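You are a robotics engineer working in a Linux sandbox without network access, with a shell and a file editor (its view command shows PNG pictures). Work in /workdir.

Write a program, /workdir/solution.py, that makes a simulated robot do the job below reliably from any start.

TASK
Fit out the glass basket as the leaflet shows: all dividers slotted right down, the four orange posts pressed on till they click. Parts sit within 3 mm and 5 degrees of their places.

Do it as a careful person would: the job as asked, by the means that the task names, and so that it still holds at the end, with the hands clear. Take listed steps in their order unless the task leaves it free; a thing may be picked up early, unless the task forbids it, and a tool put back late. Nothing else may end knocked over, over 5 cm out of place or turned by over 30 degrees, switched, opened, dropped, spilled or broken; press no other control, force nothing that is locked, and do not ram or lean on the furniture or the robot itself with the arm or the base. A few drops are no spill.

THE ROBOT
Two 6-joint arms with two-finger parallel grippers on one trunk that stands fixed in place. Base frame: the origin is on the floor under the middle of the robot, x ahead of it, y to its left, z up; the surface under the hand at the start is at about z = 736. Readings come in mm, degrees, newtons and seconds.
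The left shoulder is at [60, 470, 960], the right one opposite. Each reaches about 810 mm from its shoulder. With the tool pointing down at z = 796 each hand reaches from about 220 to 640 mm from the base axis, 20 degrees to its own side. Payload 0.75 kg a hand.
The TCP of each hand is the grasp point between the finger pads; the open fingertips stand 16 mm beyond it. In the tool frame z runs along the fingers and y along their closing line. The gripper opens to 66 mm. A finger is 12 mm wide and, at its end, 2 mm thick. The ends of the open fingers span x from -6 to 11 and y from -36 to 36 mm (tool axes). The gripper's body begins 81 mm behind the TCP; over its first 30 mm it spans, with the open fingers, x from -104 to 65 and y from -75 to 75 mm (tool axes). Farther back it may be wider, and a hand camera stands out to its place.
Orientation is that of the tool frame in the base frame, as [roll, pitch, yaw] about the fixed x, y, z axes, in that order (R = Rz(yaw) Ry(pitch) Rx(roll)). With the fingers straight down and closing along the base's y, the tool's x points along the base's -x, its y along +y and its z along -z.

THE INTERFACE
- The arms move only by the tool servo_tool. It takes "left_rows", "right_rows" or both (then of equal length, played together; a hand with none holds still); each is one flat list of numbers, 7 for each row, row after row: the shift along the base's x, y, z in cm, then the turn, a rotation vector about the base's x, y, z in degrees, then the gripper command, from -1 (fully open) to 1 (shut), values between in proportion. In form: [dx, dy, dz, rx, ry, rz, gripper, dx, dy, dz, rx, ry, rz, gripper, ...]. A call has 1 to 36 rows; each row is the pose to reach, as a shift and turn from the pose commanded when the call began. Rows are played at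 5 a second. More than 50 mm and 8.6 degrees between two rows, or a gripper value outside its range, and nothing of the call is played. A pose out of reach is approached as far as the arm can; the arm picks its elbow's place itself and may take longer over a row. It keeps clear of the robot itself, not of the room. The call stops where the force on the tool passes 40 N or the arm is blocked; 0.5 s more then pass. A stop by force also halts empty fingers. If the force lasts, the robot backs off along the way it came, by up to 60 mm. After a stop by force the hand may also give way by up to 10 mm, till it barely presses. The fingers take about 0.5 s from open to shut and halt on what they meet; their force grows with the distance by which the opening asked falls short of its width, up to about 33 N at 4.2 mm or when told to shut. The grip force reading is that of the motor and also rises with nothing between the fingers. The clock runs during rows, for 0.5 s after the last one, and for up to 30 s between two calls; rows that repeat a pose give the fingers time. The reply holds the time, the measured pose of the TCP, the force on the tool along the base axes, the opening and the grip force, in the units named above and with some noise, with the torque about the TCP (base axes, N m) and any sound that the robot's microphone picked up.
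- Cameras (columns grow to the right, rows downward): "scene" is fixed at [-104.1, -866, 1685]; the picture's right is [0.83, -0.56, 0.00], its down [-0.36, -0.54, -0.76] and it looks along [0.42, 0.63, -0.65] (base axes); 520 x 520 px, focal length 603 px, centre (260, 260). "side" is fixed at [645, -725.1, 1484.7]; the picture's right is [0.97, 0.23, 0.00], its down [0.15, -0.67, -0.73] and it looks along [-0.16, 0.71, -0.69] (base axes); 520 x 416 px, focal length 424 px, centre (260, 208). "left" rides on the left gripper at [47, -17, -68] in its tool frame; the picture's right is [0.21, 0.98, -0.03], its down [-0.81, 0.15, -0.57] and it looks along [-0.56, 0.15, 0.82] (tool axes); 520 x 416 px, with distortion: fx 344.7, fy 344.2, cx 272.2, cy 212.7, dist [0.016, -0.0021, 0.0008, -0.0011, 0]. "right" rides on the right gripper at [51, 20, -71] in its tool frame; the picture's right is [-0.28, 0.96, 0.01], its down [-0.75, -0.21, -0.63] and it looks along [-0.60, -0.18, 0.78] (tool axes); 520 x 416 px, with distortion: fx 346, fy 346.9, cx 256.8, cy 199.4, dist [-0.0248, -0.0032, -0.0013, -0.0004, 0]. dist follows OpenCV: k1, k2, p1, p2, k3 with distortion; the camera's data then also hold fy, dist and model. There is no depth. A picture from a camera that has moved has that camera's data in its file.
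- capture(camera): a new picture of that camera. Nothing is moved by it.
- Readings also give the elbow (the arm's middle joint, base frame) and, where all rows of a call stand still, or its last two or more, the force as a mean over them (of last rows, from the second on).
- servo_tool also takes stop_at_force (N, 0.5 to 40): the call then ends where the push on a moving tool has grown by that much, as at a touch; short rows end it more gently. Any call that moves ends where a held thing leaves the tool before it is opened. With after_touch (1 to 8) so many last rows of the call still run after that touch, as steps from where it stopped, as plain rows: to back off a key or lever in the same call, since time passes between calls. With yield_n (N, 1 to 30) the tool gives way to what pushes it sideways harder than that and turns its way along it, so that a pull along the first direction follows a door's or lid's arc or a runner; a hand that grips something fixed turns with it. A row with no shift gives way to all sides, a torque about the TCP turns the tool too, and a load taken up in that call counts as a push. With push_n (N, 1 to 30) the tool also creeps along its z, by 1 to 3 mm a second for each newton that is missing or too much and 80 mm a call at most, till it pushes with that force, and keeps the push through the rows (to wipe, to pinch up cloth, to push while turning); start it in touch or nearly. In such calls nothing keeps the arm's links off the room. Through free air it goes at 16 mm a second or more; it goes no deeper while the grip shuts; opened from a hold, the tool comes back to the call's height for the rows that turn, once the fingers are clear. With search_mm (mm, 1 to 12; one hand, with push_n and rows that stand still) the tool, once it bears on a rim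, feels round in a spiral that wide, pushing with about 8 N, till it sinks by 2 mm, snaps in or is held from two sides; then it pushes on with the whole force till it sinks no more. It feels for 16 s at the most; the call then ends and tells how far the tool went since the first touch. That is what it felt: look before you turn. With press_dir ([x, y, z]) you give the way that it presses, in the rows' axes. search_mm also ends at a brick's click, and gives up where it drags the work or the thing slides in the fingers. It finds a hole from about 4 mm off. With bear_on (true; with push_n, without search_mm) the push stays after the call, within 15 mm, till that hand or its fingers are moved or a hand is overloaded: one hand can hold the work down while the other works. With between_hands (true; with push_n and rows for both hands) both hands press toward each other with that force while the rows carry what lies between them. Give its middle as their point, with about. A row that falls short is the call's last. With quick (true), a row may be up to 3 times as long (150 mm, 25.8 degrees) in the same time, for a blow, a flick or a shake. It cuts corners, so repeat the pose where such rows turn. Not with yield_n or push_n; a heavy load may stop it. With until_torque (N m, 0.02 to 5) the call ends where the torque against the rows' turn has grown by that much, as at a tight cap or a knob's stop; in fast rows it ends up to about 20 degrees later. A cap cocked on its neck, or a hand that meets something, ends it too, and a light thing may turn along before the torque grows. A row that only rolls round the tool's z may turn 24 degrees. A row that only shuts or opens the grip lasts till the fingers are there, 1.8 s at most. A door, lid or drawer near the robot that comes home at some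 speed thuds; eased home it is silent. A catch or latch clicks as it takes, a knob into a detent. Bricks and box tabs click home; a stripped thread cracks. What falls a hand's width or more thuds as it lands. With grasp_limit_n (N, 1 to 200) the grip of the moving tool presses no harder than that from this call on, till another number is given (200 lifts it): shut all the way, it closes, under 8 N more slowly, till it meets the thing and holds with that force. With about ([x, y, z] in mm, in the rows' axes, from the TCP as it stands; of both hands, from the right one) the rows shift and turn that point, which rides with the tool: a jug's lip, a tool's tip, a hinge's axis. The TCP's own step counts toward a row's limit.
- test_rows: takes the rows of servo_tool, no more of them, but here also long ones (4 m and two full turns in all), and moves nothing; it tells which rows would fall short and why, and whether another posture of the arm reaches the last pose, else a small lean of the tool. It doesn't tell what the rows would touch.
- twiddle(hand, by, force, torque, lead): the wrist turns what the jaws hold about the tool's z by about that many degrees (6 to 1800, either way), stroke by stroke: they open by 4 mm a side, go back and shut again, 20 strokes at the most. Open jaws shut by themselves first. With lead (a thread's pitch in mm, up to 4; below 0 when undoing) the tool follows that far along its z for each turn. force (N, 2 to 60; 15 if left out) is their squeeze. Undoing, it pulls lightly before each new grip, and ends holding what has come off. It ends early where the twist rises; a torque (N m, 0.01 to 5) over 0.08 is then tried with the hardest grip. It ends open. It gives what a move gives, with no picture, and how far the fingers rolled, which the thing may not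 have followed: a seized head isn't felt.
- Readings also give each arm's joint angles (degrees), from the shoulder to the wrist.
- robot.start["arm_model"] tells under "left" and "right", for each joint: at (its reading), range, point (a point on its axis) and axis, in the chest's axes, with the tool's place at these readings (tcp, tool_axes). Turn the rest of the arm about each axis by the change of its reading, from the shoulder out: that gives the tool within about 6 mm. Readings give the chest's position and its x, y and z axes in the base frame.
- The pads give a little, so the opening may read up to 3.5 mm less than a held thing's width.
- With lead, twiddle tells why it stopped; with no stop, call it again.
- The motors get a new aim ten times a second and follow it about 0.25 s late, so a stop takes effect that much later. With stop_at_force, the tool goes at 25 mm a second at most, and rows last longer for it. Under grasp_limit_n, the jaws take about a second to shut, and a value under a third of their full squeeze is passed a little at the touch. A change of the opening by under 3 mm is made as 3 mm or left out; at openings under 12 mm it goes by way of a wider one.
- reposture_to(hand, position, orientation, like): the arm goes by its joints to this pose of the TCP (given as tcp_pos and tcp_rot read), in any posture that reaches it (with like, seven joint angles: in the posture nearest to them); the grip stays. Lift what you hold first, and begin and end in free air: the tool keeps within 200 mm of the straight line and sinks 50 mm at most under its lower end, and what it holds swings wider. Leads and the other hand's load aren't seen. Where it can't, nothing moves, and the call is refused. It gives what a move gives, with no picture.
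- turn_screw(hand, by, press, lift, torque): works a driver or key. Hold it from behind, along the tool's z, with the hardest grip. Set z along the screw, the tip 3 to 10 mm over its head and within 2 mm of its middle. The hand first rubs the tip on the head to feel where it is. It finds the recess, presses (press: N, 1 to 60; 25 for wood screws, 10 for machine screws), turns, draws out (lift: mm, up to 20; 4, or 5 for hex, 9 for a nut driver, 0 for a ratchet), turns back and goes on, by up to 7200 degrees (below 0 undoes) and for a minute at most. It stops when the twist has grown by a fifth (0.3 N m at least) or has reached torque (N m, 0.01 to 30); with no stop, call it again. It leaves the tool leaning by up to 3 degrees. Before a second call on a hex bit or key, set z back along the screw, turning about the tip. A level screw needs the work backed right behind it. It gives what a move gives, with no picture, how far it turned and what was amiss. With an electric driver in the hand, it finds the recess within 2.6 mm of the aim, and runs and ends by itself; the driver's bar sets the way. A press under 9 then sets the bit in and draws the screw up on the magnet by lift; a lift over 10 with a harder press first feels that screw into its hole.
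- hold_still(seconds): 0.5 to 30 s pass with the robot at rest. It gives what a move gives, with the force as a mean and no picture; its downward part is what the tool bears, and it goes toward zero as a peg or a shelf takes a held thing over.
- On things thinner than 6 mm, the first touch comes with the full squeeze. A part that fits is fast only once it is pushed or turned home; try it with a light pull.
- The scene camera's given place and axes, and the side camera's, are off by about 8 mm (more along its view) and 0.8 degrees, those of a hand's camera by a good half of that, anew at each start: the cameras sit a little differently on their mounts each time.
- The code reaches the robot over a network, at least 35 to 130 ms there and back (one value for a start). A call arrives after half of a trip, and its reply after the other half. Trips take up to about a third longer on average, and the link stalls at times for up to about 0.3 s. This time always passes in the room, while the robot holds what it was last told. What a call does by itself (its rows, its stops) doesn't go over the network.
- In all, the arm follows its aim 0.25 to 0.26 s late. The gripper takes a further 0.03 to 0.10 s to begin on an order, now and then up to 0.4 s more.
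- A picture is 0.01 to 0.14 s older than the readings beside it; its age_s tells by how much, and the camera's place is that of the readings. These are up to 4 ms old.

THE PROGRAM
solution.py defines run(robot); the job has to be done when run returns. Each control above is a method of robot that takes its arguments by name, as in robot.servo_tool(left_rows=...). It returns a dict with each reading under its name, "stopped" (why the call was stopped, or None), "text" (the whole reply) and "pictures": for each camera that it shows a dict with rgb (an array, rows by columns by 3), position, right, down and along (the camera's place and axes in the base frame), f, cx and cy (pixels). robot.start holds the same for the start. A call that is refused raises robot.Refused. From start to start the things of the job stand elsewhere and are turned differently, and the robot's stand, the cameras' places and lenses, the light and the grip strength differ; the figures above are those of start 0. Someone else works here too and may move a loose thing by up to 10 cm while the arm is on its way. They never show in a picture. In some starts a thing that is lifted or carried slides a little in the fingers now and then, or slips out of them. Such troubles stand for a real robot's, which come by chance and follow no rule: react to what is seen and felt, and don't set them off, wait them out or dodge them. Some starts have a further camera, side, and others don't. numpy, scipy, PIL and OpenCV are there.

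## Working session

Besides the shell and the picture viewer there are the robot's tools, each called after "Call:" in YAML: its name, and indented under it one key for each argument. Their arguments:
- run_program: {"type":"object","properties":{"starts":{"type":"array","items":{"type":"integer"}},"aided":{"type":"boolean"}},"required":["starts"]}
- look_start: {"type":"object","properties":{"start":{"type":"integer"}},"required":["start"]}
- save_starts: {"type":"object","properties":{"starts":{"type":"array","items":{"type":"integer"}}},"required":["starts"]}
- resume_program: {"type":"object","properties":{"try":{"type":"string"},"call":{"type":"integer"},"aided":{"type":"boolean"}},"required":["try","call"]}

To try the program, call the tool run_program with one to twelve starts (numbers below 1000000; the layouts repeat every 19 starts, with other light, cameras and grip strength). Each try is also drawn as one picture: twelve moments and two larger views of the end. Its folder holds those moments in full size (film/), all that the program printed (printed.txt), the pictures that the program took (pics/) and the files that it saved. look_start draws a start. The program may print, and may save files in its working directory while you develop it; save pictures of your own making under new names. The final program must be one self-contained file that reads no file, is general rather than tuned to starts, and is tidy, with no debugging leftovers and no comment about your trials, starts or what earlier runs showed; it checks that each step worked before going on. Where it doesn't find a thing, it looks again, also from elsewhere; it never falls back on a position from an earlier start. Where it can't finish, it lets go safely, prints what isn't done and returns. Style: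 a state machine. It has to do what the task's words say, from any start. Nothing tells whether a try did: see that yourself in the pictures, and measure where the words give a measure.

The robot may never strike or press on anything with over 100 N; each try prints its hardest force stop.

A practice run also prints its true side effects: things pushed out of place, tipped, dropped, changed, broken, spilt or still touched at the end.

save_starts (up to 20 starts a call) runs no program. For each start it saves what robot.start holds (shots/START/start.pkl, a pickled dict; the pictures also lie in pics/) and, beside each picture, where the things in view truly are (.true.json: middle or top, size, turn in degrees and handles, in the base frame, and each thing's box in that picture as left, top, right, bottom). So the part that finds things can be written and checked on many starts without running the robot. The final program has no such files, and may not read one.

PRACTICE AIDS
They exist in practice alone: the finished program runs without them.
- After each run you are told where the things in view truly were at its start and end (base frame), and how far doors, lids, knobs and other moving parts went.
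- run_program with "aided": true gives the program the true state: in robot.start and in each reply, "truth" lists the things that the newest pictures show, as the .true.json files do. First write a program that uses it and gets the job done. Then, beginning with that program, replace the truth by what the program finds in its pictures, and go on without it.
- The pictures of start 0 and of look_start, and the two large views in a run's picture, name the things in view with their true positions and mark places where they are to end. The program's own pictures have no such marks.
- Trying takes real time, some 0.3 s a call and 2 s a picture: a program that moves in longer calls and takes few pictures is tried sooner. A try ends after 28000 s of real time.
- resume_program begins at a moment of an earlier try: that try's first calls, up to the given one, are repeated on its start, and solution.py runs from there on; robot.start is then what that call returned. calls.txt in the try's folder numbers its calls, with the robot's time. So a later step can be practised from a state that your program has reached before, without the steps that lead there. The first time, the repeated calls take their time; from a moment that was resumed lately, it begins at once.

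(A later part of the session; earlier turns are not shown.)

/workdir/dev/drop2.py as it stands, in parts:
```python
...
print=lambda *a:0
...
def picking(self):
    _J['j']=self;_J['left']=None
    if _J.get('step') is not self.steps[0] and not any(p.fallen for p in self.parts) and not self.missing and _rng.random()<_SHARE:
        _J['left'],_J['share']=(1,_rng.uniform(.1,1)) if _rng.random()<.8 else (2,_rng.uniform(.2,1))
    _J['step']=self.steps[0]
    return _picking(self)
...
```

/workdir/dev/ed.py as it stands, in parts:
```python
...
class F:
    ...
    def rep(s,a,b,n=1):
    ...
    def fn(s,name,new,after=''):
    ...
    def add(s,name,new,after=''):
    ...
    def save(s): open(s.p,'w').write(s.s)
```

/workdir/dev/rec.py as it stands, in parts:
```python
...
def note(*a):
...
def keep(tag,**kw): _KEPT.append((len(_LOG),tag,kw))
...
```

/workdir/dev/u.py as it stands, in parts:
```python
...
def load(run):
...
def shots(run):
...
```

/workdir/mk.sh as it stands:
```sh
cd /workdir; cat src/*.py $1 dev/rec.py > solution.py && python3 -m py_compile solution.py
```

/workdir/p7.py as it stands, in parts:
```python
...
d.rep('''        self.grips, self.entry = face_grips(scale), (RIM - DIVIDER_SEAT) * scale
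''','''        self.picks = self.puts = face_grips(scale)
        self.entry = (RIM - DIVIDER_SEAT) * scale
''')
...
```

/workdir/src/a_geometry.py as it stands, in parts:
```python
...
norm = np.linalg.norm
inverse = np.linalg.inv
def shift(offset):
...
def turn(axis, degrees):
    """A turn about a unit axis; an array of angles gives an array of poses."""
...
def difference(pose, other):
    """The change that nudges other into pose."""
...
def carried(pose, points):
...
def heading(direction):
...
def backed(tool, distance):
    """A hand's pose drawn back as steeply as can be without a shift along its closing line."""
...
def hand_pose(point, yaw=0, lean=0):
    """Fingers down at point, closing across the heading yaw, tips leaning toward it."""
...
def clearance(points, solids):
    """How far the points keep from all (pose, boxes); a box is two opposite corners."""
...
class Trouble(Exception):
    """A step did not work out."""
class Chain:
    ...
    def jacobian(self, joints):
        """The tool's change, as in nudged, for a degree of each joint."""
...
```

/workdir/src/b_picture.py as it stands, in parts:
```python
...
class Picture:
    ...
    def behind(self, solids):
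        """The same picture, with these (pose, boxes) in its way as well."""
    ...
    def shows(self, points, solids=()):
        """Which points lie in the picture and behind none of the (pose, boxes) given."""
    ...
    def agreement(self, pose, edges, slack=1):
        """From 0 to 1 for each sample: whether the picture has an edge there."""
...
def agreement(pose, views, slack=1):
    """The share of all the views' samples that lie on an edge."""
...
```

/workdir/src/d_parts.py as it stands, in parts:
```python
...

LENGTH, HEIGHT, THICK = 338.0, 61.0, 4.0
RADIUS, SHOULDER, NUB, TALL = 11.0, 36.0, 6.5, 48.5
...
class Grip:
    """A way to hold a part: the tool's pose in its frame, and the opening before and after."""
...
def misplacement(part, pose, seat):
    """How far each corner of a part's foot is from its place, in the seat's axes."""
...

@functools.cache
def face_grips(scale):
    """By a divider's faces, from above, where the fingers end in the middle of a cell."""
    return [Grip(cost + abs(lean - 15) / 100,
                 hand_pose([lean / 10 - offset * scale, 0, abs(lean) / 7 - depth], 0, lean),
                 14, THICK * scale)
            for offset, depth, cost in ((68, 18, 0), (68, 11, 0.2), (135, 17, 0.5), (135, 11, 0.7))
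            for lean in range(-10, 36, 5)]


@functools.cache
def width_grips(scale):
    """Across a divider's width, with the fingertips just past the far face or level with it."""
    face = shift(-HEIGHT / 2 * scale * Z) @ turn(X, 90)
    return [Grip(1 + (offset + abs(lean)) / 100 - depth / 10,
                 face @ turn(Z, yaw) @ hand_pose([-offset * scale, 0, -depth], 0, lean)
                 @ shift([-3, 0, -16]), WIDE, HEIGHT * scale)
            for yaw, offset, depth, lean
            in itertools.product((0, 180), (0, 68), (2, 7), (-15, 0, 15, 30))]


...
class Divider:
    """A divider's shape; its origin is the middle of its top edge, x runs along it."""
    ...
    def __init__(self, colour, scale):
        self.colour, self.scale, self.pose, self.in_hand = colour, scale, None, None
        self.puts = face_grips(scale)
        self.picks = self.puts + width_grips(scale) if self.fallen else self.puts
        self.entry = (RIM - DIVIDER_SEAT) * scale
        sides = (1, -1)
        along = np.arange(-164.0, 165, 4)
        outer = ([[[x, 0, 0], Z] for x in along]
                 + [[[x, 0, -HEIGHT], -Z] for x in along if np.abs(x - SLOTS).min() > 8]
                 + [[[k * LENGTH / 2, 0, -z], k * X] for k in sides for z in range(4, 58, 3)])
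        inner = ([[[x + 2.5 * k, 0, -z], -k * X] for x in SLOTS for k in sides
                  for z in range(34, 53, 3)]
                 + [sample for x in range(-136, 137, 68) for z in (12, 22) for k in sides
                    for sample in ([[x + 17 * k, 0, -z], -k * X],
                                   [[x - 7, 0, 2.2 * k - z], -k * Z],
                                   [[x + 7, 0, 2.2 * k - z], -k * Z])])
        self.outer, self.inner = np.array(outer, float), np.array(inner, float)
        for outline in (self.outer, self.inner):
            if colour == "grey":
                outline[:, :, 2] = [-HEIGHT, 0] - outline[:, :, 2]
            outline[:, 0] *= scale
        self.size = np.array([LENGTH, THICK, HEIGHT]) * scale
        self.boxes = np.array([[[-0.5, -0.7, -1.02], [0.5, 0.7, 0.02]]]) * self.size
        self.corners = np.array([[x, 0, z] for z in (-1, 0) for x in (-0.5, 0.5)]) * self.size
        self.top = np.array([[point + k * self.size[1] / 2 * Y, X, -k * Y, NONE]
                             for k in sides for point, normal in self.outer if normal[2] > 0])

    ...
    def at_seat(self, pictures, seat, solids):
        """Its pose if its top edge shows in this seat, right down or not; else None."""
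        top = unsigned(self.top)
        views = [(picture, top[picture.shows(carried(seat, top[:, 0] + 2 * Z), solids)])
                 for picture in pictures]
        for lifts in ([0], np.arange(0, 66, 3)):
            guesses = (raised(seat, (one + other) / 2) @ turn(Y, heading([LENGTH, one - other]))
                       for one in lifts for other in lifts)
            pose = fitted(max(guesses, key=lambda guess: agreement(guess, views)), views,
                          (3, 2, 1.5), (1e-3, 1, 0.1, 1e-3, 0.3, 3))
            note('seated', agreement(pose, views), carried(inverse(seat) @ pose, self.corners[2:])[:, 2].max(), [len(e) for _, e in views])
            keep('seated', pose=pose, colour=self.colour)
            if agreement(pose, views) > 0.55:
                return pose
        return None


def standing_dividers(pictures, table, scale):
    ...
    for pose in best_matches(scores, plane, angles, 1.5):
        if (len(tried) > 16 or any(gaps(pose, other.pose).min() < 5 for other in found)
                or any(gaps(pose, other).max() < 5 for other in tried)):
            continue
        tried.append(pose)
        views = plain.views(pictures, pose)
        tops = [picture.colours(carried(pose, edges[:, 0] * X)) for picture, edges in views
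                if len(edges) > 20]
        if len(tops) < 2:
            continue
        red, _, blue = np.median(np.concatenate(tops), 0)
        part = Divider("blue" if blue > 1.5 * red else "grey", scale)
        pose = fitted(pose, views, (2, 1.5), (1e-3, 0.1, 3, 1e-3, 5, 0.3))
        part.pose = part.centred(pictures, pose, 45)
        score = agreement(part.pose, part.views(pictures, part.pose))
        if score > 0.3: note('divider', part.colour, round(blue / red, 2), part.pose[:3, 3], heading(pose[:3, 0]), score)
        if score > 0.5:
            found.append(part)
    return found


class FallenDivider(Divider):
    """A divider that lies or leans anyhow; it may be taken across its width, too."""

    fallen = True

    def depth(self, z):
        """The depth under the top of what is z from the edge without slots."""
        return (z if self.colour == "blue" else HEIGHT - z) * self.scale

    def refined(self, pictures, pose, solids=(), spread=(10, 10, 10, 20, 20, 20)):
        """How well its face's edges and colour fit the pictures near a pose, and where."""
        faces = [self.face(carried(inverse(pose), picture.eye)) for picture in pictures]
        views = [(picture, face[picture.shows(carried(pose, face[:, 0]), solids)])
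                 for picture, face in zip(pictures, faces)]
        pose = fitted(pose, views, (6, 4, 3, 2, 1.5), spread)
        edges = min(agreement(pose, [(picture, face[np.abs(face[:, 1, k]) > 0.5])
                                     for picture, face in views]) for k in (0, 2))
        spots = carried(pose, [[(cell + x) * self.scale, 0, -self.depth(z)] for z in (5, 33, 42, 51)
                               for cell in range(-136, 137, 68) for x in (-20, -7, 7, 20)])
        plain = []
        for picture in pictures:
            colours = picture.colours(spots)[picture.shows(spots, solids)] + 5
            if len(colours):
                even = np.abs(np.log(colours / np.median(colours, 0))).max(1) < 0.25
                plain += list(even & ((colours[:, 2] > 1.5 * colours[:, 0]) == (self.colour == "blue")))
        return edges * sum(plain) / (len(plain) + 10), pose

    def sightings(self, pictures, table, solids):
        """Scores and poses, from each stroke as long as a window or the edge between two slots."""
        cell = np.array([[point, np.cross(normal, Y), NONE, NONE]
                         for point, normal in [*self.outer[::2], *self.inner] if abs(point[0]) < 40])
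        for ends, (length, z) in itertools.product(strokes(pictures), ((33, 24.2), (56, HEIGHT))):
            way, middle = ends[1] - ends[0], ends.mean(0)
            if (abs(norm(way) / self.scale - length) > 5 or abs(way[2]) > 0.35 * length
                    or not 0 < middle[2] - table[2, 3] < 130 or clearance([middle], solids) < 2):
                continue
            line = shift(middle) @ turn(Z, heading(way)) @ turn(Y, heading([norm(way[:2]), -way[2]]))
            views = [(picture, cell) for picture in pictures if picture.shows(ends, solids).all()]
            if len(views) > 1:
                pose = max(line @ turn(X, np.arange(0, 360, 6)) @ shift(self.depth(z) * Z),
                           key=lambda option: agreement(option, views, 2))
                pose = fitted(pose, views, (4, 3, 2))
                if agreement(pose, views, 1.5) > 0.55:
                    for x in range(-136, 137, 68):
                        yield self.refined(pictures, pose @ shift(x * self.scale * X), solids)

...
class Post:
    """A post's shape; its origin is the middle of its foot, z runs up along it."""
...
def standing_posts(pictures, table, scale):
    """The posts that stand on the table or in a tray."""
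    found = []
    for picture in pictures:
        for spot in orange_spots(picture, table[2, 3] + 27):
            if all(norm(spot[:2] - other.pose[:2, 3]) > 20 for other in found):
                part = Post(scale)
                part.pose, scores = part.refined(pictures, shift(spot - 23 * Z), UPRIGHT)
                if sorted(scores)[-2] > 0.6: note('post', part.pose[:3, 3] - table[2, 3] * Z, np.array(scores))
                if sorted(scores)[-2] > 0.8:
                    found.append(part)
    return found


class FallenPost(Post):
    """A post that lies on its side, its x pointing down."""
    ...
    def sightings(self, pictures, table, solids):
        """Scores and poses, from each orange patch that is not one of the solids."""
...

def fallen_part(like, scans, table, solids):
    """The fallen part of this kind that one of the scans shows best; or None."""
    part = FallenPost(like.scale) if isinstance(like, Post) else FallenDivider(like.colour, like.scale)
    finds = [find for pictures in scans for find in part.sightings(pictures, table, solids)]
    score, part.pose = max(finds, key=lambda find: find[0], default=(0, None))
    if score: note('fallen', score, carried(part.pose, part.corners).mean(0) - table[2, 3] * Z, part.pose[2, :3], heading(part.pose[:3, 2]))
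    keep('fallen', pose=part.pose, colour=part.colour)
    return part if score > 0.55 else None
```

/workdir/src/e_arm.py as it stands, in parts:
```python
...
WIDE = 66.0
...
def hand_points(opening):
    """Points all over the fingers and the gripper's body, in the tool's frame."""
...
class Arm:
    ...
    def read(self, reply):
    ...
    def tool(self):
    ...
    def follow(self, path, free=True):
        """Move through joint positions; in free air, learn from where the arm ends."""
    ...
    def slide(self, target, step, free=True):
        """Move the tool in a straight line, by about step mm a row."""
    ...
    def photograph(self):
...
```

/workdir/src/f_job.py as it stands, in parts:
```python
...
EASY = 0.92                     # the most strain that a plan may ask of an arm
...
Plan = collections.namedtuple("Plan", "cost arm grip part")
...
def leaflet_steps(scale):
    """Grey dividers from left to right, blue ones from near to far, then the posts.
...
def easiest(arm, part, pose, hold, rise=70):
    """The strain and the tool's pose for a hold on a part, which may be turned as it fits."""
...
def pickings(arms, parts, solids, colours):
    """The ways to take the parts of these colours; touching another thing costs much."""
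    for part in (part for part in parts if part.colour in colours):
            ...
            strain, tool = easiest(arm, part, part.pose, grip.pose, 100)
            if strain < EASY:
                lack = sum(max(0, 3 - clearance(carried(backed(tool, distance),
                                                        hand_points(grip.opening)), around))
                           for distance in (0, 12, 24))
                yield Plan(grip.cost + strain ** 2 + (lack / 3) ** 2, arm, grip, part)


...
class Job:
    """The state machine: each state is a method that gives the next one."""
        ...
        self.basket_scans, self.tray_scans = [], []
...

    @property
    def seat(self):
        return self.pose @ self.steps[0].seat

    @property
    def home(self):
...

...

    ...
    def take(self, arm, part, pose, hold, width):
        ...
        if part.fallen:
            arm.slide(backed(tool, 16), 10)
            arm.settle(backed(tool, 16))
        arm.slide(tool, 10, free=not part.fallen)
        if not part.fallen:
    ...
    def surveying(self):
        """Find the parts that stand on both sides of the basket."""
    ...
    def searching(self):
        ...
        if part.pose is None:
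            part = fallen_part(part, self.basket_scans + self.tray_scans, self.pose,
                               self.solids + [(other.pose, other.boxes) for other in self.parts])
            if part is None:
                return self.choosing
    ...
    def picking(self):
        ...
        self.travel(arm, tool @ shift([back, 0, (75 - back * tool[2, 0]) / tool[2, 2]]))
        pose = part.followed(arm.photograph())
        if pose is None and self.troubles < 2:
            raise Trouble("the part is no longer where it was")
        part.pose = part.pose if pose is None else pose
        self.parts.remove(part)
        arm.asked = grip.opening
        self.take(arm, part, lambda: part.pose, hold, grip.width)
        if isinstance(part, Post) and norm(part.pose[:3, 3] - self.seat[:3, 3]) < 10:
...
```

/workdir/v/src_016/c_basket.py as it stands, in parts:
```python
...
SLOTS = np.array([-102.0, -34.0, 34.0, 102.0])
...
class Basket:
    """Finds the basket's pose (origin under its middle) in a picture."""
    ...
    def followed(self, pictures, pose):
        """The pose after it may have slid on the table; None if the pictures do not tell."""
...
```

```bash
cd /workdir && grep -h "^\[[0-9]*\] cal" runs/016_*/notes.txt | sed 's/.*\] \([-0-9.]*\) \([0-9.]*\) \[.*/\2/' | tr '\n' ' '; cat > /tmp/e.py <<'EOF'
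exec(open('/workdir/dev/ed.py').read())
d=F('d')
d.add('width_grips','''
@functools.cache
def tab_grips(scale, depth):
    """Across the tab between two slots, this far under the top; they need no room beside it."""
    tab = (SLOTS[1] - SLOTS[0] - SLOT_WIDTH) * scale
    return [Grip(1.5 + (abs(offset) + abs(lean)) / 150 - reach / 10,
                 shift([offset * scale, 0, -depth]) @ turn(X, 90)
                 @ hand_pose(-reach * Z, yaw, lean) @ shift([-3, 0, -16]), min(tab + 3, WIDE), tab)
            for yaw, offset, reach, lean
            in itertools.product((90, -90), (0, 68, -68), (2, 4), range(-45, 46, 15))]
''')
d.rep('LENGTH, HEIGHT, THICK = 338.0, 61.0, 4.0','LENGTH, HEIGHT, THICK, SLOT_WIDTH = 338.0, 61.0, 4.0, 5.0')
d.rep('[[[x + 2.5 * k, 0, -z], -k * X] for x in SLOTS for k in sides','[[[x + k * SLOT_WIDTH / 2, 0, -z], -k * X] for x in SLOTS for k in sides')
d.rep('''        self.puts = face_grips(scale)
        self.picks = self.puts + width_grips(scale) if self.fallen else self.puts
''','''        self.picks = self.puts = face_grips(scale)
''')
d.rep('''    fallen = True

    def depth(self, z):''','''    fallen = True

    def __init__(self, colour, scale):
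        super().__init__(colour, scale)
        self.picks = self.puts + width_grips(scale) + tab_grips(scale, self.depth(47))

    def depth(self, z):''')
d.rep("it may be taken across its width, too.","it may be taken by its edges, too.")
d.add('views','''
    def coloured(self, pictures, spots, solids):
        """The share of the spots that show in one even colour, which is the divider's."""
        low, high = (1.3, np.inf) if self.colour == "blue" else (0.87, 1.4)
        votes = []
        for picture in pictures:
            colours = picture.colours(spots)[picture.shows(spots, solids)] + 5
            if len(colours):
                even = np.abs(np.log(colours / np.median(colours, 0))).max(1) < 0.3
                blueness = colours[:, 2] / colours[:, 0]
                votes += list(even & (low < blueness) & (blueness < high))
        return sum(votes) / (len(votes) + 10)
''')
d.rep('''            note('seated', agreement(pose, views), carried(inverse(seat) @ pose, self.corners[2:])[:, 2].max(), [len(e) for _, e in views])
            keep('seated', pose=pose, colour=self.colour)
            if agreement(pose, views) > 0.55:
''','''            note('seated', agreement(pose, views), carried(inverse(seat) @ pose, self.corners[2:])[:, 2].max(), self.coloured(pictures, carried(pose, top[:, 0] * X), ()))
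            keep('seated', pose=pose, colour=self.colour)
            if (agreement(pose, views) > 0.55
                    and self.coloured(pictures, carried(pose, top[:, 0] * X), ()) > 0.25):
''')
a=d.s.index('        plain = []\n');b=d.s.index('    def sightings',a)
d.s=d.s[:a]+'        return edges * self.coloured(pictures, spots, solids), pose\n\n'+d.s[b:];d.save()
d.rep('''        if len(tops) < 2:
            continue
''','''        seen = [picture.shows(carried(pose, plain.top[:, 0])) for picture in pictures]
        if len(tops) < 2 or np.any(seen, 0).mean() < 0.8:
            continue
''')
d.rep("heading(pose[:3, 0]), score)","heading(pose[:3, 0]), np.any(seen, 0).mean(), score)")
d.rep("if sorted(scores)[-2] > 0.8:","if sorted(scores)[-2] > 0.8 and max(scores) > 0.9:")
d.fn('fallen_part','''
def fallen_part(like, scans, table, solids):
    """The fallen part of this kind, other than the solids, that a scan shows best; or None."""
    part = FallenPost(like.scale) if isinstance(like, Post) else FallenDivider(like.colour, like.scale)
    finds = [(score, pose) for pictures in scans
             for score, pose in part.sightings(pictures, table, solids)
             if carried(pose, part.corners)[:, 2].min() > table[2, 3] - 5
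             and all(np.abs(misplacement(part, pose, other)).max() > 10 for other, _ in solids)]
    score, part.pose = max(finds, key=lambda find: find[0], default=(0, None))
    if score: note('fallen', score, carried(part.pose, part.corners).mean(0) - table[2, 3] * Z, part.pose[2, :3], heading(part.pose[:3, 2]))
    keep('fallen', pose=part.pose, colour=part.colour)
    return part if score > 0.5 else None
''')
f=F('f')
f.rep('''            if strain < EASY:
                lack = sum(max(0, 3 - clearance(carried(backed(tool, distance),
                                                        hand_points(grip.opening)), around))
                           for distance in (0, 12, 24))
                yield Plan(grip.cost + strain ** 2 + (lack / 3) ** 2, arm, grip, part)
''','''            if strain < EASY and abs(tool[2, 1]) < 0.7:
                lack = sum(max(0, 3 - clearance(carried(backed(tool, distance),
                                                        hand_points(grip.opening)), around))
                           for distance in (0, 12, 24))
                if lack < 13:
                    yield Plan(grip.cost + strain ** 2 + (lack / 3) ** 2, arm, grip, part)
''')
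f.rep('''        pose = part.followed(arm.photograph())
''','''        self.parts.remove(part)
        pose = part.followed(arm.photograph().behind(self.crowd if part.fallen else []))
''')
f.rep('''        self.parts.remove(part)
        arm.asked = grip.opening
''','''        arm.asked = grip.opening
''')
f.add('solids','''
    @property
    def crowd(self):
        return self.solids + [(part.pose, part.boxes) for part in self.parts]
''')
f.rep('''            part = fallen_part(part, self.basket_scans + self.tray_scans, self.pose,
                               self.solids + [(other.pose, other.boxes) for other in self.parts])
''','''            part = fallen_part(part, self.basket_scans + self.tray_scans, self.pose, self.crowd)
''')
EOF
python3 /tmp/e.py; grep -n "SLOTS =" src/*; cat t11.py t24.py; sed -n '/def solids/,/^$/p' src/c_basket.py
```

```text
325.68 361.30 349.01 323.71 332.40 360.94 346.86 350.99 360.61 333.42 346.39 343.73 src/c_basket.py:8:SLOTS = np.array([-102.0, -34.0, 34.0, 102.0])
exec(open('dev/u.py').read())
for s in map(int,sys.argv[1:]) if sys.argv[1:] else range(19):
    T=layout(s);b=[t for t in T if 'basket' in t['name']][0];k=b['size'][0]/354.6;z=b['foot_top_z'][0]
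    J=Job(Fake(s));J.pose=J.table=shift([*b['centre'][:2],z])@turn(Z,wrapped(b['yaw'],90));J.basket=Basket(k);J.steps=leaflet_steps(k)
    P=[]
    for t in T:
        if 'divider' in t['name']: p=Divider(t['name'][:4],k);p.pose=shift([*t['centre'][:2],z+65*k])@turn(Z,wrapped(t['yaw'],180));P.append(p)
        if 'post' in t['name']: p=Post(k);p.pose=shift([*t['centre'][:2],z+4]);P.append(p)
    J.parts=P;note=lambda *a:0;out=f'{s:2d} ';t0=time.time()
    while 1:
        try: st=J.choosing()
        except Trouble as e: out+=' !!!';J.steps.pop(0);continue
        if st==J.finishing: break
        if st==J.sliding_basket:
            J.pose=J.goal;J.drawn=J.goal[:3,3]-J.table[:3,3];out+=f' <{norm(J.drawn):.0f}>'
            continue
        c,arm,g,part=J.plan;G=g.pose;P.remove(part)
        strain,_=easiest(arm,part,J.seat,G);_,tool=easiest(arm,part,part.pose,G,100)
        cl=clearance(carried(tool,hand_points(g.opening)),[(o.pose,o.boxes) for o in P]+J.basket.solids(J.pose))
        lean=np.degrees(np.arcsin(G[0,2]))
        out+=f" {arm.name[0]}{'*' if G[0,3]<-100 else ''}{lean:.0f}{'^' if -12<G[2,3]-abs(lean)/7<-10 else ''}{'H' if strain>1.08 else ''}{'(%.0f)'%cl if cl<3 else ''}";J.step_done()
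    print(out,'%.0fs'%(time.time()-t0),flush=True)
exec(open('dev/u.py').read())
def case(run,n):
    S,K=shots(run);st,L,KK=load(run);k=K['basket']['scale'];S=[P for P in S if P.n<=n][-16:]
    kw=[kw for m,t,kw in KK if t=='survey' and m==n]
    B=Basket(k);pose=K['basket']['pose'];parts=[]
    if kw: pose=kw[0]['basket'];B.contents=kw[0]['contents'];parts=kw[0]['parts']
    else: B.contents=[(s.seat,s.part.boxes) for s in leaflet_steps(k)[:7]]
    solids=B.solids(pose)+[(p,(Post(k) if c=='orange' else Divider(c,k)).boxes) for c,p in parts]
    return [S[i:i+4] for i in range(0,16,4)],pose,k,solids
if __name__=='__main__':
  for run,n,c in (('014_start8',160,'grey'),('014_start8',263,'blue'),('014_start14',264,'blue'),('014_start16',265,'blue'),('014_start4',266,'blue'),('016_start103',336,'blue'))[int(sys.argv[1])::2]:
    scans,pose,k,solids=case(run,n);print('==',run,n,c)
    for sc in scans:
        D=FallenDivider(c,k);t=time.time();N=sorted([(s,D.dbg,p) for s,p in D.sightings(sc,pose,solids)],key=lambda a:-a[0]);M=[]
        for s,g,p in N:
            m=carried(p,-D.size[2]/2*Z)-pose[2,3]*Z
            if len(M)<2 and s>.2 and all(norm(m-o)>3 for o in M): M.append(m);print('     ',np.r_[s,g],m,p[2,:3])
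        print('  fits',len(N),'%.0fs'%(time.time()-t))
    def solids(self, pose):
        return [(pose, self.boxes), *((pose @ seat, boxes) for seat, boxes in self.contents)]
```

```bash
cd /workdir && cat > /tmp/e.py <<'EOF'
exec(open('/workdir/dev/ed.py').read())
e=F('e')
e.fn('settle','''
    def settle(self, target, within=1.0, height=2.5, lever=100.0, tries=8):
        """Correct the pose in small steps; lever is the mm that a radian of error counts."""
        weights, trim = np.r_[np.full(3, np.radians(lever)), 1, 1, within / height], self.trim
        for done in range(tries):
            miss = difference(target, self.tool)
            if norm(miss * weights) < within:
                return
            if done and norm(miss[3:]) > 3: note('settle', done, miss[3:])
            if done > 1 and norm(miss[3:]) > 7:
                self.trim = trim
                raise Trouble("something is in the way")
            rates = self.chain.jacobian(self.joints + self.offsets) * weights[:, None]
            matrix = rates.T @ rates + np.diag([0.3, 6, 0.3, 0.1, 0.1, 0.1])
            self.follow([self.joints + np.linalg.solve(matrix, rates.T @ (miss * weights))])
''')
EOF
python3 /tmp/e.py; grep -n "settle(" src/f_job.py | cut -c1-110
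cat > t28.py <<'EOF'
# offline survey + search + plan on logged scans: python3 t28.py run:n:colour ...
exec(open('dev/u.py').read())
say=note
for a in sys.argv[1:]:
    run,n,c=a.split(':');n=int(n);s=int(run.split('/')[1]);run=run.replace('/','_start')
    S,K=shots(run);st,L,KK=load(run);k=K['basket']['scale'];S=[P for P in S if P.n<=n][-16:]
    class R: start=st
    J=Job(R);J.pose=J.table=K['basket']['pose'];J.basket=Basket(k);J.steps=leaflet_steps(k)
    kw=[kw for m,t,kw in KK if t=='survey' and m==n]
    if kw: J.pose=kw[0]['basket'];J.basket.contents=kw[0]['contents']
    scans=[S[i:i+4] for i in range(0,16,4)];J.basket_scans=scans[:2];it=iter(scans[2:]);J.scan=lambda *a:next(it)
    low=[];note=lambda *x:low.append(x[-2]) if x[0]=='divider' and x[-1]>0.5 else say('  ',*x) if x[0]=='fallen' else 0
    J.surveying();print(a,''.join(p.colour[0] for p in J.parts),'least seen',round(min(low,default=1),2),flush=True)
    if c!='-':
        like=Post(k) if c=='o' else Divider({'g':'grey','b':'blue'}[c],k)
        p=fallen_part(like,scans,J.pose,J.crowd)
        if p:
            t=time.time();P=sorted((q for q in pickings(J.arms,J.parts+[p],J.solids,[p.colour]) if q.part is p),key=lambda q:q.cost);seen=set()
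            for q in P:
                if round(q.grip.width) not in seen:
                    seen.add(round(q.grip.width));_,tool=easiest(q.arm,p,p.pose,q.grip.pose,100)
                    print('     ',q.arm.name,'width %.0f cost %.1f base %.1f'%(q.grip.width,q.cost,q.grip.cost),tool[:3,2],'%.0fs'%(time.time()-t))
EOF
(python3 t28.py 017/7:402:b 017/7:475:b 017/14:109:g 017/14:252:g 017/14:303:g 017/14:640:b 017/14:804:b 017/14:994:o 017/12:477:b 017/16:277:g 017/16:392:g > /tmp/a.txt 2>&1 &
python3 t28.py 014/8:160:g 014/8:263:b 014/14:264:b 014/16:265:b 014/4:266:b 016/103:336:b $(for s in 100 101 102 103 104 105 106 107 108 109 110 111; do echo 016/$s:57:-; done) > /tmp/b.txt 2>&1; wait); cat /tmp/a.txt /tmp/b.txt
```

```text
234:        arm.settle(backed(tool, 46), 2)
237:            arm.settle(backed(tool, 16))
240:            arm.settle(tool, 1.2, tries=3)
453:        arm.settle(raised(self.pose @ hold, 40), 2)
561:        arm.settle(held(15, -2, 2.8), 1.5, lever=200)
584:        arm.settle(raised(tool, part.entry + 5), 0.8, lever=40)
618:        arm.settle(raised(tool, 30), 1.5)
017/7:402:b ooboo least seen 1.0
   fallen 0.83 [ 460.01 -264.76   23.68] [ 0.03 -0.93  0.36] -76.89
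      right width 60 cost 0.3 base 0.3 [ 0.05 -0.36 -0.93] 0s
      right width 62 cost 1.1 base 1.1 [ 0.05 -0.36 -0.93] 0s
017/7:475:b oooo least seen 1
   fallen 0.73 [ 471.74 -230.12   18.94] [0.   0.89 0.47] -86.90
      right width 62 cost 1.1 base 1.1 [ 0.03 -0.46 -0.89] 0s
017/14:109:g gbboobggboo least seen 1.0
   fallen 0.75 [471.03 408.75  27.1 ] [ 0.01  1.   -0.04] 83.27
      left width 59 cost 1.1 base 1.1 [-0.01 -0.04 -1.  ] 1s
017/14:252:g bboobggboo least seen 1.0
   fallen 0.80 [515.92 203.59   3.56] [ 0.   -1.   -0.07] -88.40
      left width 59 cost 3.1 base 1.4 [ 0.   -0.19 -0.98] 0s
017/14:303:g bboobgboo least seen 1.0
   fallen 0.79 [517.4  204.28   0.47] [0.01 1.   0.  ] -88.49
      left width 59 cost 6.0 base 1.9 [ 0.02 -0.26 -0.97] 0s
017/14:640:b bboobgoo least seen 1.0
   fallen 0.46 [ 464.64 -452.15   23.67] [0.02 0.79 0.61] 89.04
017/14:804:b boogoo least seen 1.0
   fallen 0.48 [ 463.44 -448.38   25.29] [0.02 0.78 0.63] 88.23
017/14:994:o goo least seen 1.0
   fallen 0.88 [331.1  284.1   20.39] [-1.   -0.    0.01] -91.38
      left width 21 cost 0.4 base 0.4 [ 0.01  0.43 -0.9 ] 0s
017/12:477:b oooo least seen 1
   fallen 0.80 [380.42  -1.64  72.65] [0.01 1.   0.03] -178.36
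      left width 60 cost 0.6 base 0.4 [-0.02 -0.27 -0.96] 0s
      left width 62 cost 2.1 base 1.7 [ 0.23 -0.   -0.97] 0s
017/16:277:g bboobboo least seen 0.9
   fallen 0.74 [473.35 190.76  10.87] [0.   0.95 0.3 ] 99.75
      left width 61 cost 1.2 base 1.1 [-0.05  0.3  -0.95] 0s
017/16:392:g boobboo least seen 0.96
   fallen 0.59 [381.07  50.33  36.57] [0.   0.03 1.  ] -94.64
      left width 4 cost 0.0 base 0.0 [ 0.26  0.05 -0.96] 0s
      left width 61 cost 1.9 base 1.9 [ 0.06 -0.69 -0.73] 0s
014/8:160:g ggoobbbboo least seen 1.0
   fallen 0.85 [509.84 200.36  41.03] [ 0.19  0.98 -0.07] -92.44
      left width 56 cost 0.5 base 0.3 [ 0.19  0.06 -0.98] 0s
      left width 58 cost 1.1 base 1.1 [ 0.19  0.06 -0.98] 0s
014/8:263:b ggoobbboo least seen 1.0
   fallen 0.87 [481.24  67.73  58.29] [-0.08  1.    0.02] -4.18
      left width 56 cost 0.6 base 0.6 [-0.02 -0.57 -0.82] 0s
      left width 58 cost 1.2 base 1.2 [ 0.27 -0.1  -0.96] 0s
014/14:264:b gbgboobggoo least seen 1.0
   fallen 0.65 [ 464.25 -421.54   24.55] [0.   0.83 0.56] 83.10
      right width 57 cost 1.0 base 0.8 [ 0.07  0.55 -0.83] 0s
      right width 59 cost 1.1 base 1.1 [ 0.07  0.55 -0.83] 0s
014/16:265:b bgbgoobggoo least seen 0.93
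   fallen 0.87 [498.4  -44.12  42.92] [0.2  0.98 0.  ] 159.52
      right width 59 cost 1.0 base 0.6 [ 0.11  0.3  -0.95] 0s
      left width 61 cost 1.7 base 1.4 [ 0.61 -0.38 -0.69] 0s
014/4:266:b bbgoobggoo least seen 1.0
   fallen 0.84 [ 471.2  -245.26   23.84] [ 0.   -0.78  0.62] 94.54
      right width 62 cost 1.1 base 1.1 [-0.05  0.62 -0.78] 0s
016/103:336:b oooo least seen 1
   fallen 0.86 [ 445.23 -355.67   12.89] [-0.02 -0.95 -0.3 ] -90.79
      right width 58 cost 1.1 base 1.1 [ 0.02  0.3  -0.95] 0s
      right width 56 cost 2.1 base 0.8 [ 0.02  0.3  -0.95] 0s
016/100:57:- ggggoobbbboo least seen 1.0
016/101:57:- ggggoobbbboo least seen 1.0
016/102:57:- ggggoobbbboo least seen 1.0
016/103:57:- ggggoobbbboo least seen 1.0
016/104:57:- ggggoobbbboo least seen 1.0
016/105:57:- ggggoobbbboo least seen 1.0
016/106:57:- ggggoobbbboo least seen 0.86
016/107:57:- ggggoobbbboo least seen 1.0
016/108:57:- bbggooggbboo least seen 1.0
016/109:57:- ggbboobggboo least seen 1.0
016/110:57:- ggggoobbbboo least seen 1.0
016/111:57:- bggboobggboo least seen 0.93
```

```bash
cd /workdir && cat > /tmp/e.py <<'EOF'
exec(open('/workdir/dev/ed.py').read())
d=F('d')
d.rep("np.any(seen, 0).mean() < 0.8","np.any(seen, 0).mean() < 0.7")
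d.rep("""             and all(np.abs(misplacement(part, pose, other)).max() > 10 for other, _ in solids)]""","""             and all(np.abs(misplacement(part, pose, other)[:, 1:]).max() > 10
                     for other, _ in solids)]""")
EOF
python3 /tmp/e.py
(python3 t28.py 017/7:402:g 017/7:475:g 017/7:678:g 017/14:109:b 017/12:477:g 017/12:138:g 017/12:391:g 017/16:277:b 017/16:392:g > /tmp/a.txt 2>&1 &
python3 t28.py 014/14:264:g 014/16:265:g 014/4:266:g 016/103:336:g 017/7:134:g 017/7:237:g 017/7:678:o 017/12:581:o 017/7:880:o > /tmp/b.txt 2>&1; wait); cat /tmp/a.txt /tmp/b.txt
```

```text
017/7:402:g ooboo least seen 1.0
   fallen 0.37 [828.18 123.99  89.11] [-0.17  0.84 -0.52] -24.76
017/7:475:g oooo least seen 1
   fallen 0.39 [743.34 292.84  85.8 ] [-0.21 -0.96  0.2 ] -10.90
017/7:678:g oooo least seen 1
   fallen 0.31 [ 418.96 -110.22   28.92] [ 0.01 -0.02  1.  ] -48.86
017/14:109:b gbboobggboo least seen 1.0
   fallen 0.12 [753.65 102.1  116.58] [-0.39 -0.11 -0.91] 87.31
017/12:477:g oooo least seen 1
   fallen 0.28 [814.14 273.3   32.06] [ 0.08 -0.9   0.42] 169.34
017/12:138:g gggoobbbboo least seen 1.0
   fallen 0.31 [ 674.21 -154.82   40.81] [ 0.02 -0.7   0.71] -162.44
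017/12:391:g oobboo least seen 1.0
   fallen 0.28 [ 688.49 -190.35   36.08] [-0.   -0.7   0.71] -164.74
017/16:277:b bboobboo least seen 0.9
   fallen 0.10 [744.22 171.9  105.74] [-0.17  0.98 -0.07] -178.83
017/16:392:g boobboo least seen 0.96
   fallen 0.59 [381.07  50.33  36.57] [0.   0.03 1.  ] -94.64
      left width 4 cost 0.0 base 0.0 [ 0.26  0.05 -0.96] 0s
      left width 61 cost 1.9 base 1.9 [ 0.06 -0.69 -0.73] 0s
014/14:264:g gbgboobggoo least seen 1.0
   fallen 0.27 [ 411.31 -258.45   76.81] [-0.32 -0.3   0.9 ] 32.77
014/16:265:g bgbgoobggoo least seen 0.93
   fallen 0.55 [813.55 140.93  98.03] [-0.    0.78 -0.63] 14.10
014/4:266:g bbgoobggoo least seen 1.0
   fallen 0.47 [295.04  35.81  74.33] [-0.28 -0.02  0.96] 8.47
016/103:336:g oooo least seen 1
   fallen 0.46 [498.37 122.35  34.46] [-0.    0.03  1.  ] 89.78
017/7:134:g gggoobbbboo least seen 1.0
   fallen 0.33 [334.32 266.07  46.14] [0.05 0.74 0.67] -87.30
017/7:237:g goobbbboo least seen 1.0
   fallen 0.30 [732.67 291.24 107.1 ] [-0.5  -0.24  0.83] -53.45
017/7:678:o oooo least seen 1
   fallen 0.44 [225.86  59.61  18.99] [-1.   -0.    0.01] -85.47
017/12:581:o oooo least seen 1
   fallen 0.52 [ 300.72 -304.96   11.92] [-1.  0. -0.] -77.96
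      right width 22 cost 0.4 base 0.2 [-0.13  0.63 -0.77] 0s
017/7:880:o o least seen 1
   fallen 0.37 [225.97  59.57  19.45] [-1.    0.01  0.02] -85.62
```

```bash
cd /workdir && cat > /tmp/e.py <<'EOF'
exec(open('/workdir/dev/ed.py').read())
d=F('d')
d.rep("    return part if score > 0.5 else None","    return part if score > (0.35 if part.colour == \"blue\" else 0.62) else None")
f=F('f')
f.rep("if pose is None and self.troubles < 2:","if pose is None and (part.fallen or self.troubles < 2):")
f.rep('''            arm.slide(backed(tool, 16), 10)
            arm.settle(backed(tool, 16))
''','''            arm.slide(backed(tool, 14), 10)
            arm.settle(backed(tool, 14), 0.8, lever=50)
''')
EOF
python3 /tmp/e.py; sed -i 's/_rng.uniform(.1,1)) if/_rng.uniform(.4,1)) if/' dev/drop2.py; python3 t11.py > /tmp/a.txt; grep -c . /tmp/a.txt; grep '!!!' /tmp/a.txt; sh mk.sh && timeout 400 python3 -u smoke.py 016_start102 && grep -c settle /tmp/notes.txt; grep settle /tmp/notes.txt | head; tail -2 /tmp/notes.txt; sh mk.sh dev/drop2.py
cat > dn.sh <<'EOF'
# digest of a harness run: sh dn.sh 018 7
grep -v "REPLY" runs/$1_start$2/notes.txt | grep -E "DROPPED|fallen|TROUBLE|SKIP|meet|shut|found|Error" | sed "s/(the readings are.*//; s/stopped in row/stop r/; s/the force on the tool passed its limit at//; s/'orange'/o/g; s/'grey'/g/g; s/'blue'/b/g; s/, //g; s/\(\.[0-9]\)[0-9]\([] ]\)/\1\2/3g; s/  */ /g" | grep -v "on purpose" | awk '/fallen followed/{f=1} /shut/{if(!f)next} /DROPPED/{f=0} {print}' | cut -c1-100
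EOF
```

```text
19
0
[392] seated 0.96 -0.24 [0.96 0.96] [ 0.33 -0.04]
[396] real 34.89 cpu 41.62
```

```bash
cd /workdir && sed -i 's/if done > 1 and norm(miss\[3:\]) > 7:/if done > 1 and norm(miss[3:]) > 5.5:/' src/e_arm.py && sh mk.sh dev/drop2.py
```

```text
(no output)
```

Call:
run_program:
  starts: [7,14,16,8]
  aided: true

```text
start 7: the program ran to its end; ended at 994 s after 592 calls; force stops 0; side effects: none; picture: runs/018_start7/film.png
truly, at the start (base frame, mm): beige glass basket middle [455.0, 26.0, 786.0], turned -85.0 degrees; grey divider middle [456.0, 423.0, 778.0], turned -175.0 degrees; blue divider middle [459.0, -231.0, 778.0], turned -171.0 degrees; grey divider middle [461.0, 369.0, 778.0], turned -175.0 degrees; blue divider middle [467.0, -284.0, 778.0], turned -171.0 degrees; grey divider middle [465.0, 315.0, 778.0], turned -175.0 degrees; blue divider middle [475.0, -337.0, 778.0], turned -171.0 degrees; grey divider middle [470.0, 261.0, 778.0], turned -175.0 degrees; blue divider middle [483.0, -391.0, 778.0], turned -171.0 degrees; orange stacking post middle [338.0, 332.0, 772.0], turned 68.0 degrees; orange stacking post middle [348.0, -329.0, 772.0], turned 23.0 degrees; orange stacking post middle [587.0, 352.0, 772.0], turned 131.0 degrees; orange stacking post middle [589.0, -292.0, 772.0], turned -98.0 degrees; black drain tray middle [471.0, -311.0, 756.0], turned -81.0 degrees; black drain tray middle [463.0, 342.0, 756.0], turned -85.0 degrees; new white cartridge middle [577.0, -495.0, 780.0], turned -86.0 degrees
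truly, at the end (base frame, mm): beige glass basket middle [454.0, 25.0, 786.0], turned -85.0 degrees; grey divider middle [445.0, 126.0, 782.0], turned -175.0 degrees; blue divider middle [487.0, 28.0, 782.0], turned -85.0 degrees; grey divider middle [451.0, 59.0, 782.0], turned -175.0 degrees; blue divider middle [421.0, 24.0, 782.0], turned -85.0 degrees; grey divider middle [462.0, -74.0, 782.0], turned 5.0 degrees; blue divider middle [353.0, 18.0, 782.0], turned -85.0 degrees; grey divider middle [457.0, -8.0, 782.0], turned -175.0 degrees; blue divider middle [554.0, 34.0, 782.0], turned -85.0 degrees; orange stacking post middle [601.0, 199.0, 839.0], turned 133.0 degrees; orange stacking post middle [307.0, -148.0, 839.0], turned 74.0 degrees; orange stacking post middle [280.0, 172.0, 839.0], turned 136.0 degrees; orange stacking post middle [627.0, -121.0, 839.0], turned -48.0 degrees; black drain tray middle [468.0, 343.0, 756.0], turned -85.0 degrees; black drain tray middle [471.0, -311.0, 756.0], turned -81.0 degrees; new white cartridge middle [577.0, -495.0, 780.0], turned -86.0 degrees

start 14: the program ran to its end; ended at 1630 s after 924 calls; force stops 0; side effects: glassrack low2 was dropped, not set down; picture: runs/018_start14/film.png
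truly, at the start (base frame, mm): beige glass basket middle [485.0, 3.0, 773.0], turned -91.0 degrees; grey divider middle [480.0, -265.0, 765.0], turned 174.0 degrees; blue divider middle [471.0, 448.0, 765.0], turned 175.0 degrees; grey divider middle [466.0, 397.0, 765.0], turned 175.0 degrees; blue divider middle [457.0, 294.0, 765.0], turned 175.0 degrees; grey divider middle [462.0, 346.0, 765.0], turned 175.0 degrees; blue divider middle [469.0, -353.0, 765.0], turned 174.0 degrees; grey divider middle [475.0, -302.0, 765.0], turned 173.0 degrees; blue divider middle [467.0, -421.0, 765.0], turned 178.0 degrees; orange stacking post middle [345.0, 382.0, 759.0], turned -163.0 degrees; orange stacking post middle [354.0, -314.0, 759.0], turned 131.0 degrees; orange stacking post middle [565.0, 362.0, 759.0], turned -19.0 degrees; orange stacking post middle [591.0, -341.0, 759.0], turned 154.0 degrees; black drain tray middle [464.0, 371.0, 744.0], turned -95.0 degrees; black drain tray middle [472.0, -328.0, 744.0], turned -96.0 degrees
truly, at the end (base frame, mm): beige glass basket middle [482.0, 5.0, 773.0], turned -90.0 degrees; grey divider middle [483.0, 37.0, 769.0], turned 180.0 degrees; blue divider middle [387.0, 5.0, 769.0], turned 90.0 degrees; grey divider middle [483.0, 101.0, 769.0], turned 180.0 degrees; blue divider middle [515.0, 4.0, 769.0], turned 90.0 degrees; grey divider middle [501.0, 276.0, 770.0], turned 175.0 degrees; blue divider middle [450.0, 6.0, 769.0], turned -90.0 degrees; grey divider middle [482.0, -27.0, 769.0], turned 180.0 degrees; blue divider middle [579.0, 3.0, 769.0], turned -90.0 degrees; orange stacking post middle [330.0, 159.0, 823.0], turned 133.0 degrees; orange stacking post middle [328.0, -148.0, 823.0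], turned 178.0 degrees; orange stacking post middle [637.0, 157.0, 823.0], turned -80.0 degrees; orange stacking post middle [635.0, -150.0, 823.0], turned -161.0 degrees; black drain tray middle [464.0, 371.0, 744.0], turned -95.0 degrees; black drain tray middle [473.0, -326.0, 744.0], turned -97.0 degrees; new white cartridge middle [554.0, -522.0, 769.0], turned -90.0 degrees

start 16: the program ran to its end; ended at 1639 s after 987 calls; force stops 0; side effects: glassrack post0 was dropped, not set down; picture: runs/018_start16/film.png
truly, at the start (base frame, mm): beige glass basket middle [523.0, -12.0, 789.0], turned -82.0 degrees; grey divider middle [520.0, -337.0, 781.0], turned 17.0 degrees; blue divider middle [380.0, 391.0, 781.0], turned -171.0 degrees; grey divider middle [388.0, 338.0, 781.0], turned -171.0 degrees; blue divider middle [501.0, -273.0, 781.0], turned 19.0 degrees; grey divider middle [397.0, 286.0, 781.0], turned -171.0 degrees; blue divider middle [535.0, -388.0, 781.0], turned -163.0 degrees; grey divider middle [551.0, -439.0, 781.0], turned -163.0 degrees; blue divider middle [406.0, 246.0, 781.0], turned -172.0 degrees; orange stacking post middle [282.0, 293.0, 775.0], turned -70.0 degrees; orange stacking post middle [385.0, -406.0, 775.0], turned 136.0 degrees; orange stacking post middle [514.0, 332.0, 775.0], turned -32.0 degrees; orange stacking post middle [645.0, -326.0, 775.0], turned 53.0 degrees; black drain tray middle [527.0, -362.0, 759.0], turned -73.0 degrees; black drain tray middle [393.0, 312.0, 759.0], turned -81.0 degrees; new white cartridge middle [657.0, -501.0, 784.0], turned -77.0 degrees
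truly, at the end (base frame, mm): beige glass basket middle [523.0, -12.0, 789.0], turned -82.0 degrees; grey divider middle [528.0, -45.0, 785.0], turned 8.0 degrees; blue divider middle [556.0, -8.0, 785.0], turned 98.0 degrees; grey divider middle [537.0, -111.0, 785.0], turned 8.0 degrees; blue divider middle [426.0, -26.0, 785.0], turned 98.0 degrees; grey divider middle [510.0, 86.0, 785.0], turned -172.0 degrees; blue divider middle [491.0, -16.0, 785.0], turned -82.0 degrees; grey divider middle [519.0, 20.0, 785.0], turned -172.0 degrees; blue divider middle [621.0, 1.0, 785.0], turned 98.0 degrees; orange stacking post middle [271.0, 325.0, 762.0], turned -148.0 degrees; orange stacking post middle [344.0, 123.0, 841.0], turned 122.0 degrees; orange stacking post middle [658.0, 167.0, 841.0], turned 9.0 degrees; orange stacking post middle [702.0, -147.0, 841.0], turned 31.0 degrees; black drain tray middle [396.0, 316.0, 759.0], turned -81.0 degrees; black drain tray middle [527.0, -362.0, 759.0], turned -73.0 degrees; new white cartridge middle [657.0, -501.0, 784.0], turned -77.0 degrees

start 8: the program ran to its end; ended at 1623 s after 929 calls; force stops 3, the hardest at 49 N; side effects: none; picture: runs/018_start8/film.png
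truly, at the start (base frame, mm): beige glass basket middle [496.0, 93.0, 775.0], turned -94.0 degrees; grey divider middle [429.0, 470.0, 767.0], turned 7.0 degrees; blue divider middle [474.0, -150.0, 767.0], turned 178.0 degrees; grey divider middle [429.0, 438.0, 767.0], turned -174.0 degrees; blue divider middle [474.0, -213.0, 767.0], turned 176.0 degrees; grey divider middle [435.0, 388.0, 767.0], turned -174.0 degrees; blue divider middle [470.0, -263.0, 767.0], turned 176.0 degrees; grey divider middle [439.0, 350.0, 767.0], turned -177.0 degrees; blue divider middle [467.0, -313.0, 767.0], turned 176.0 degrees; orange stacking post middle [317.0, 401.0, 761.0], turned 54.0 degrees; orange stacking post middle [356.0, -230.0, 761.0], turned 162.0 degrees; orange stacking post middle [547.0, 426.0, 761.0], turned -105.0 degrees; orange stacking post middle [588.0, -246.0, 761.0], turned 84.0 degrees; black drain tray middle [472.0, -238.0, 746.0], turned -94.0 degrees; black drain tray middle [432.0, 413.0, 746.0], turned -84.0 degrees
truly, at the end (base frame, mm): beige glass basket middle [498.0, 94.0, 775.0], turned -94.0 degrees; grey divider middle [454.0, 443.0, 757.0], turned 7.0 degrees; blue divider middle [405.0, 102.0, 771.0], turned -94.0 degrees; grey divider middle [453.0, 418.0, 767.0], turned -173.0 degrees; blue divider middle [468.0, 96.0, 811.0], turned -94.0 degrees; grey divider middle [491.0, 2.0, 771.0], turned 176.0 degrees; blue divider middle [470.0, -262.0, 767.0], turned 176.0 degrees; grey divider middle [483.0, 169.0, 783.0], turned 92.0 degrees; blue divider middle [467.0, -312.0, 767.0], turned 176.0 degrees; orange stacking post middle [340.0, 380.0, 761.0], turned 55.0 degrees; orange stacking post middle [357.0, -229.0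, 761.0], turned 162.0 degrees; orange stacking post middle [570.0, 410.0, 761.0], turned -104.0 degrees; orange stacking post middle [588.0, -246.0, 761.0], turned 84.0 degrees; black drain tray middle [472.0, -237.0, 746.0], turned -94.0 degrees; black drain tray middle [455.0, 395.0, 746.0], turned -83.0 degrees; new white cartridge middle [579.0, -403.0, 772.0], turned -85.0 degrees
```

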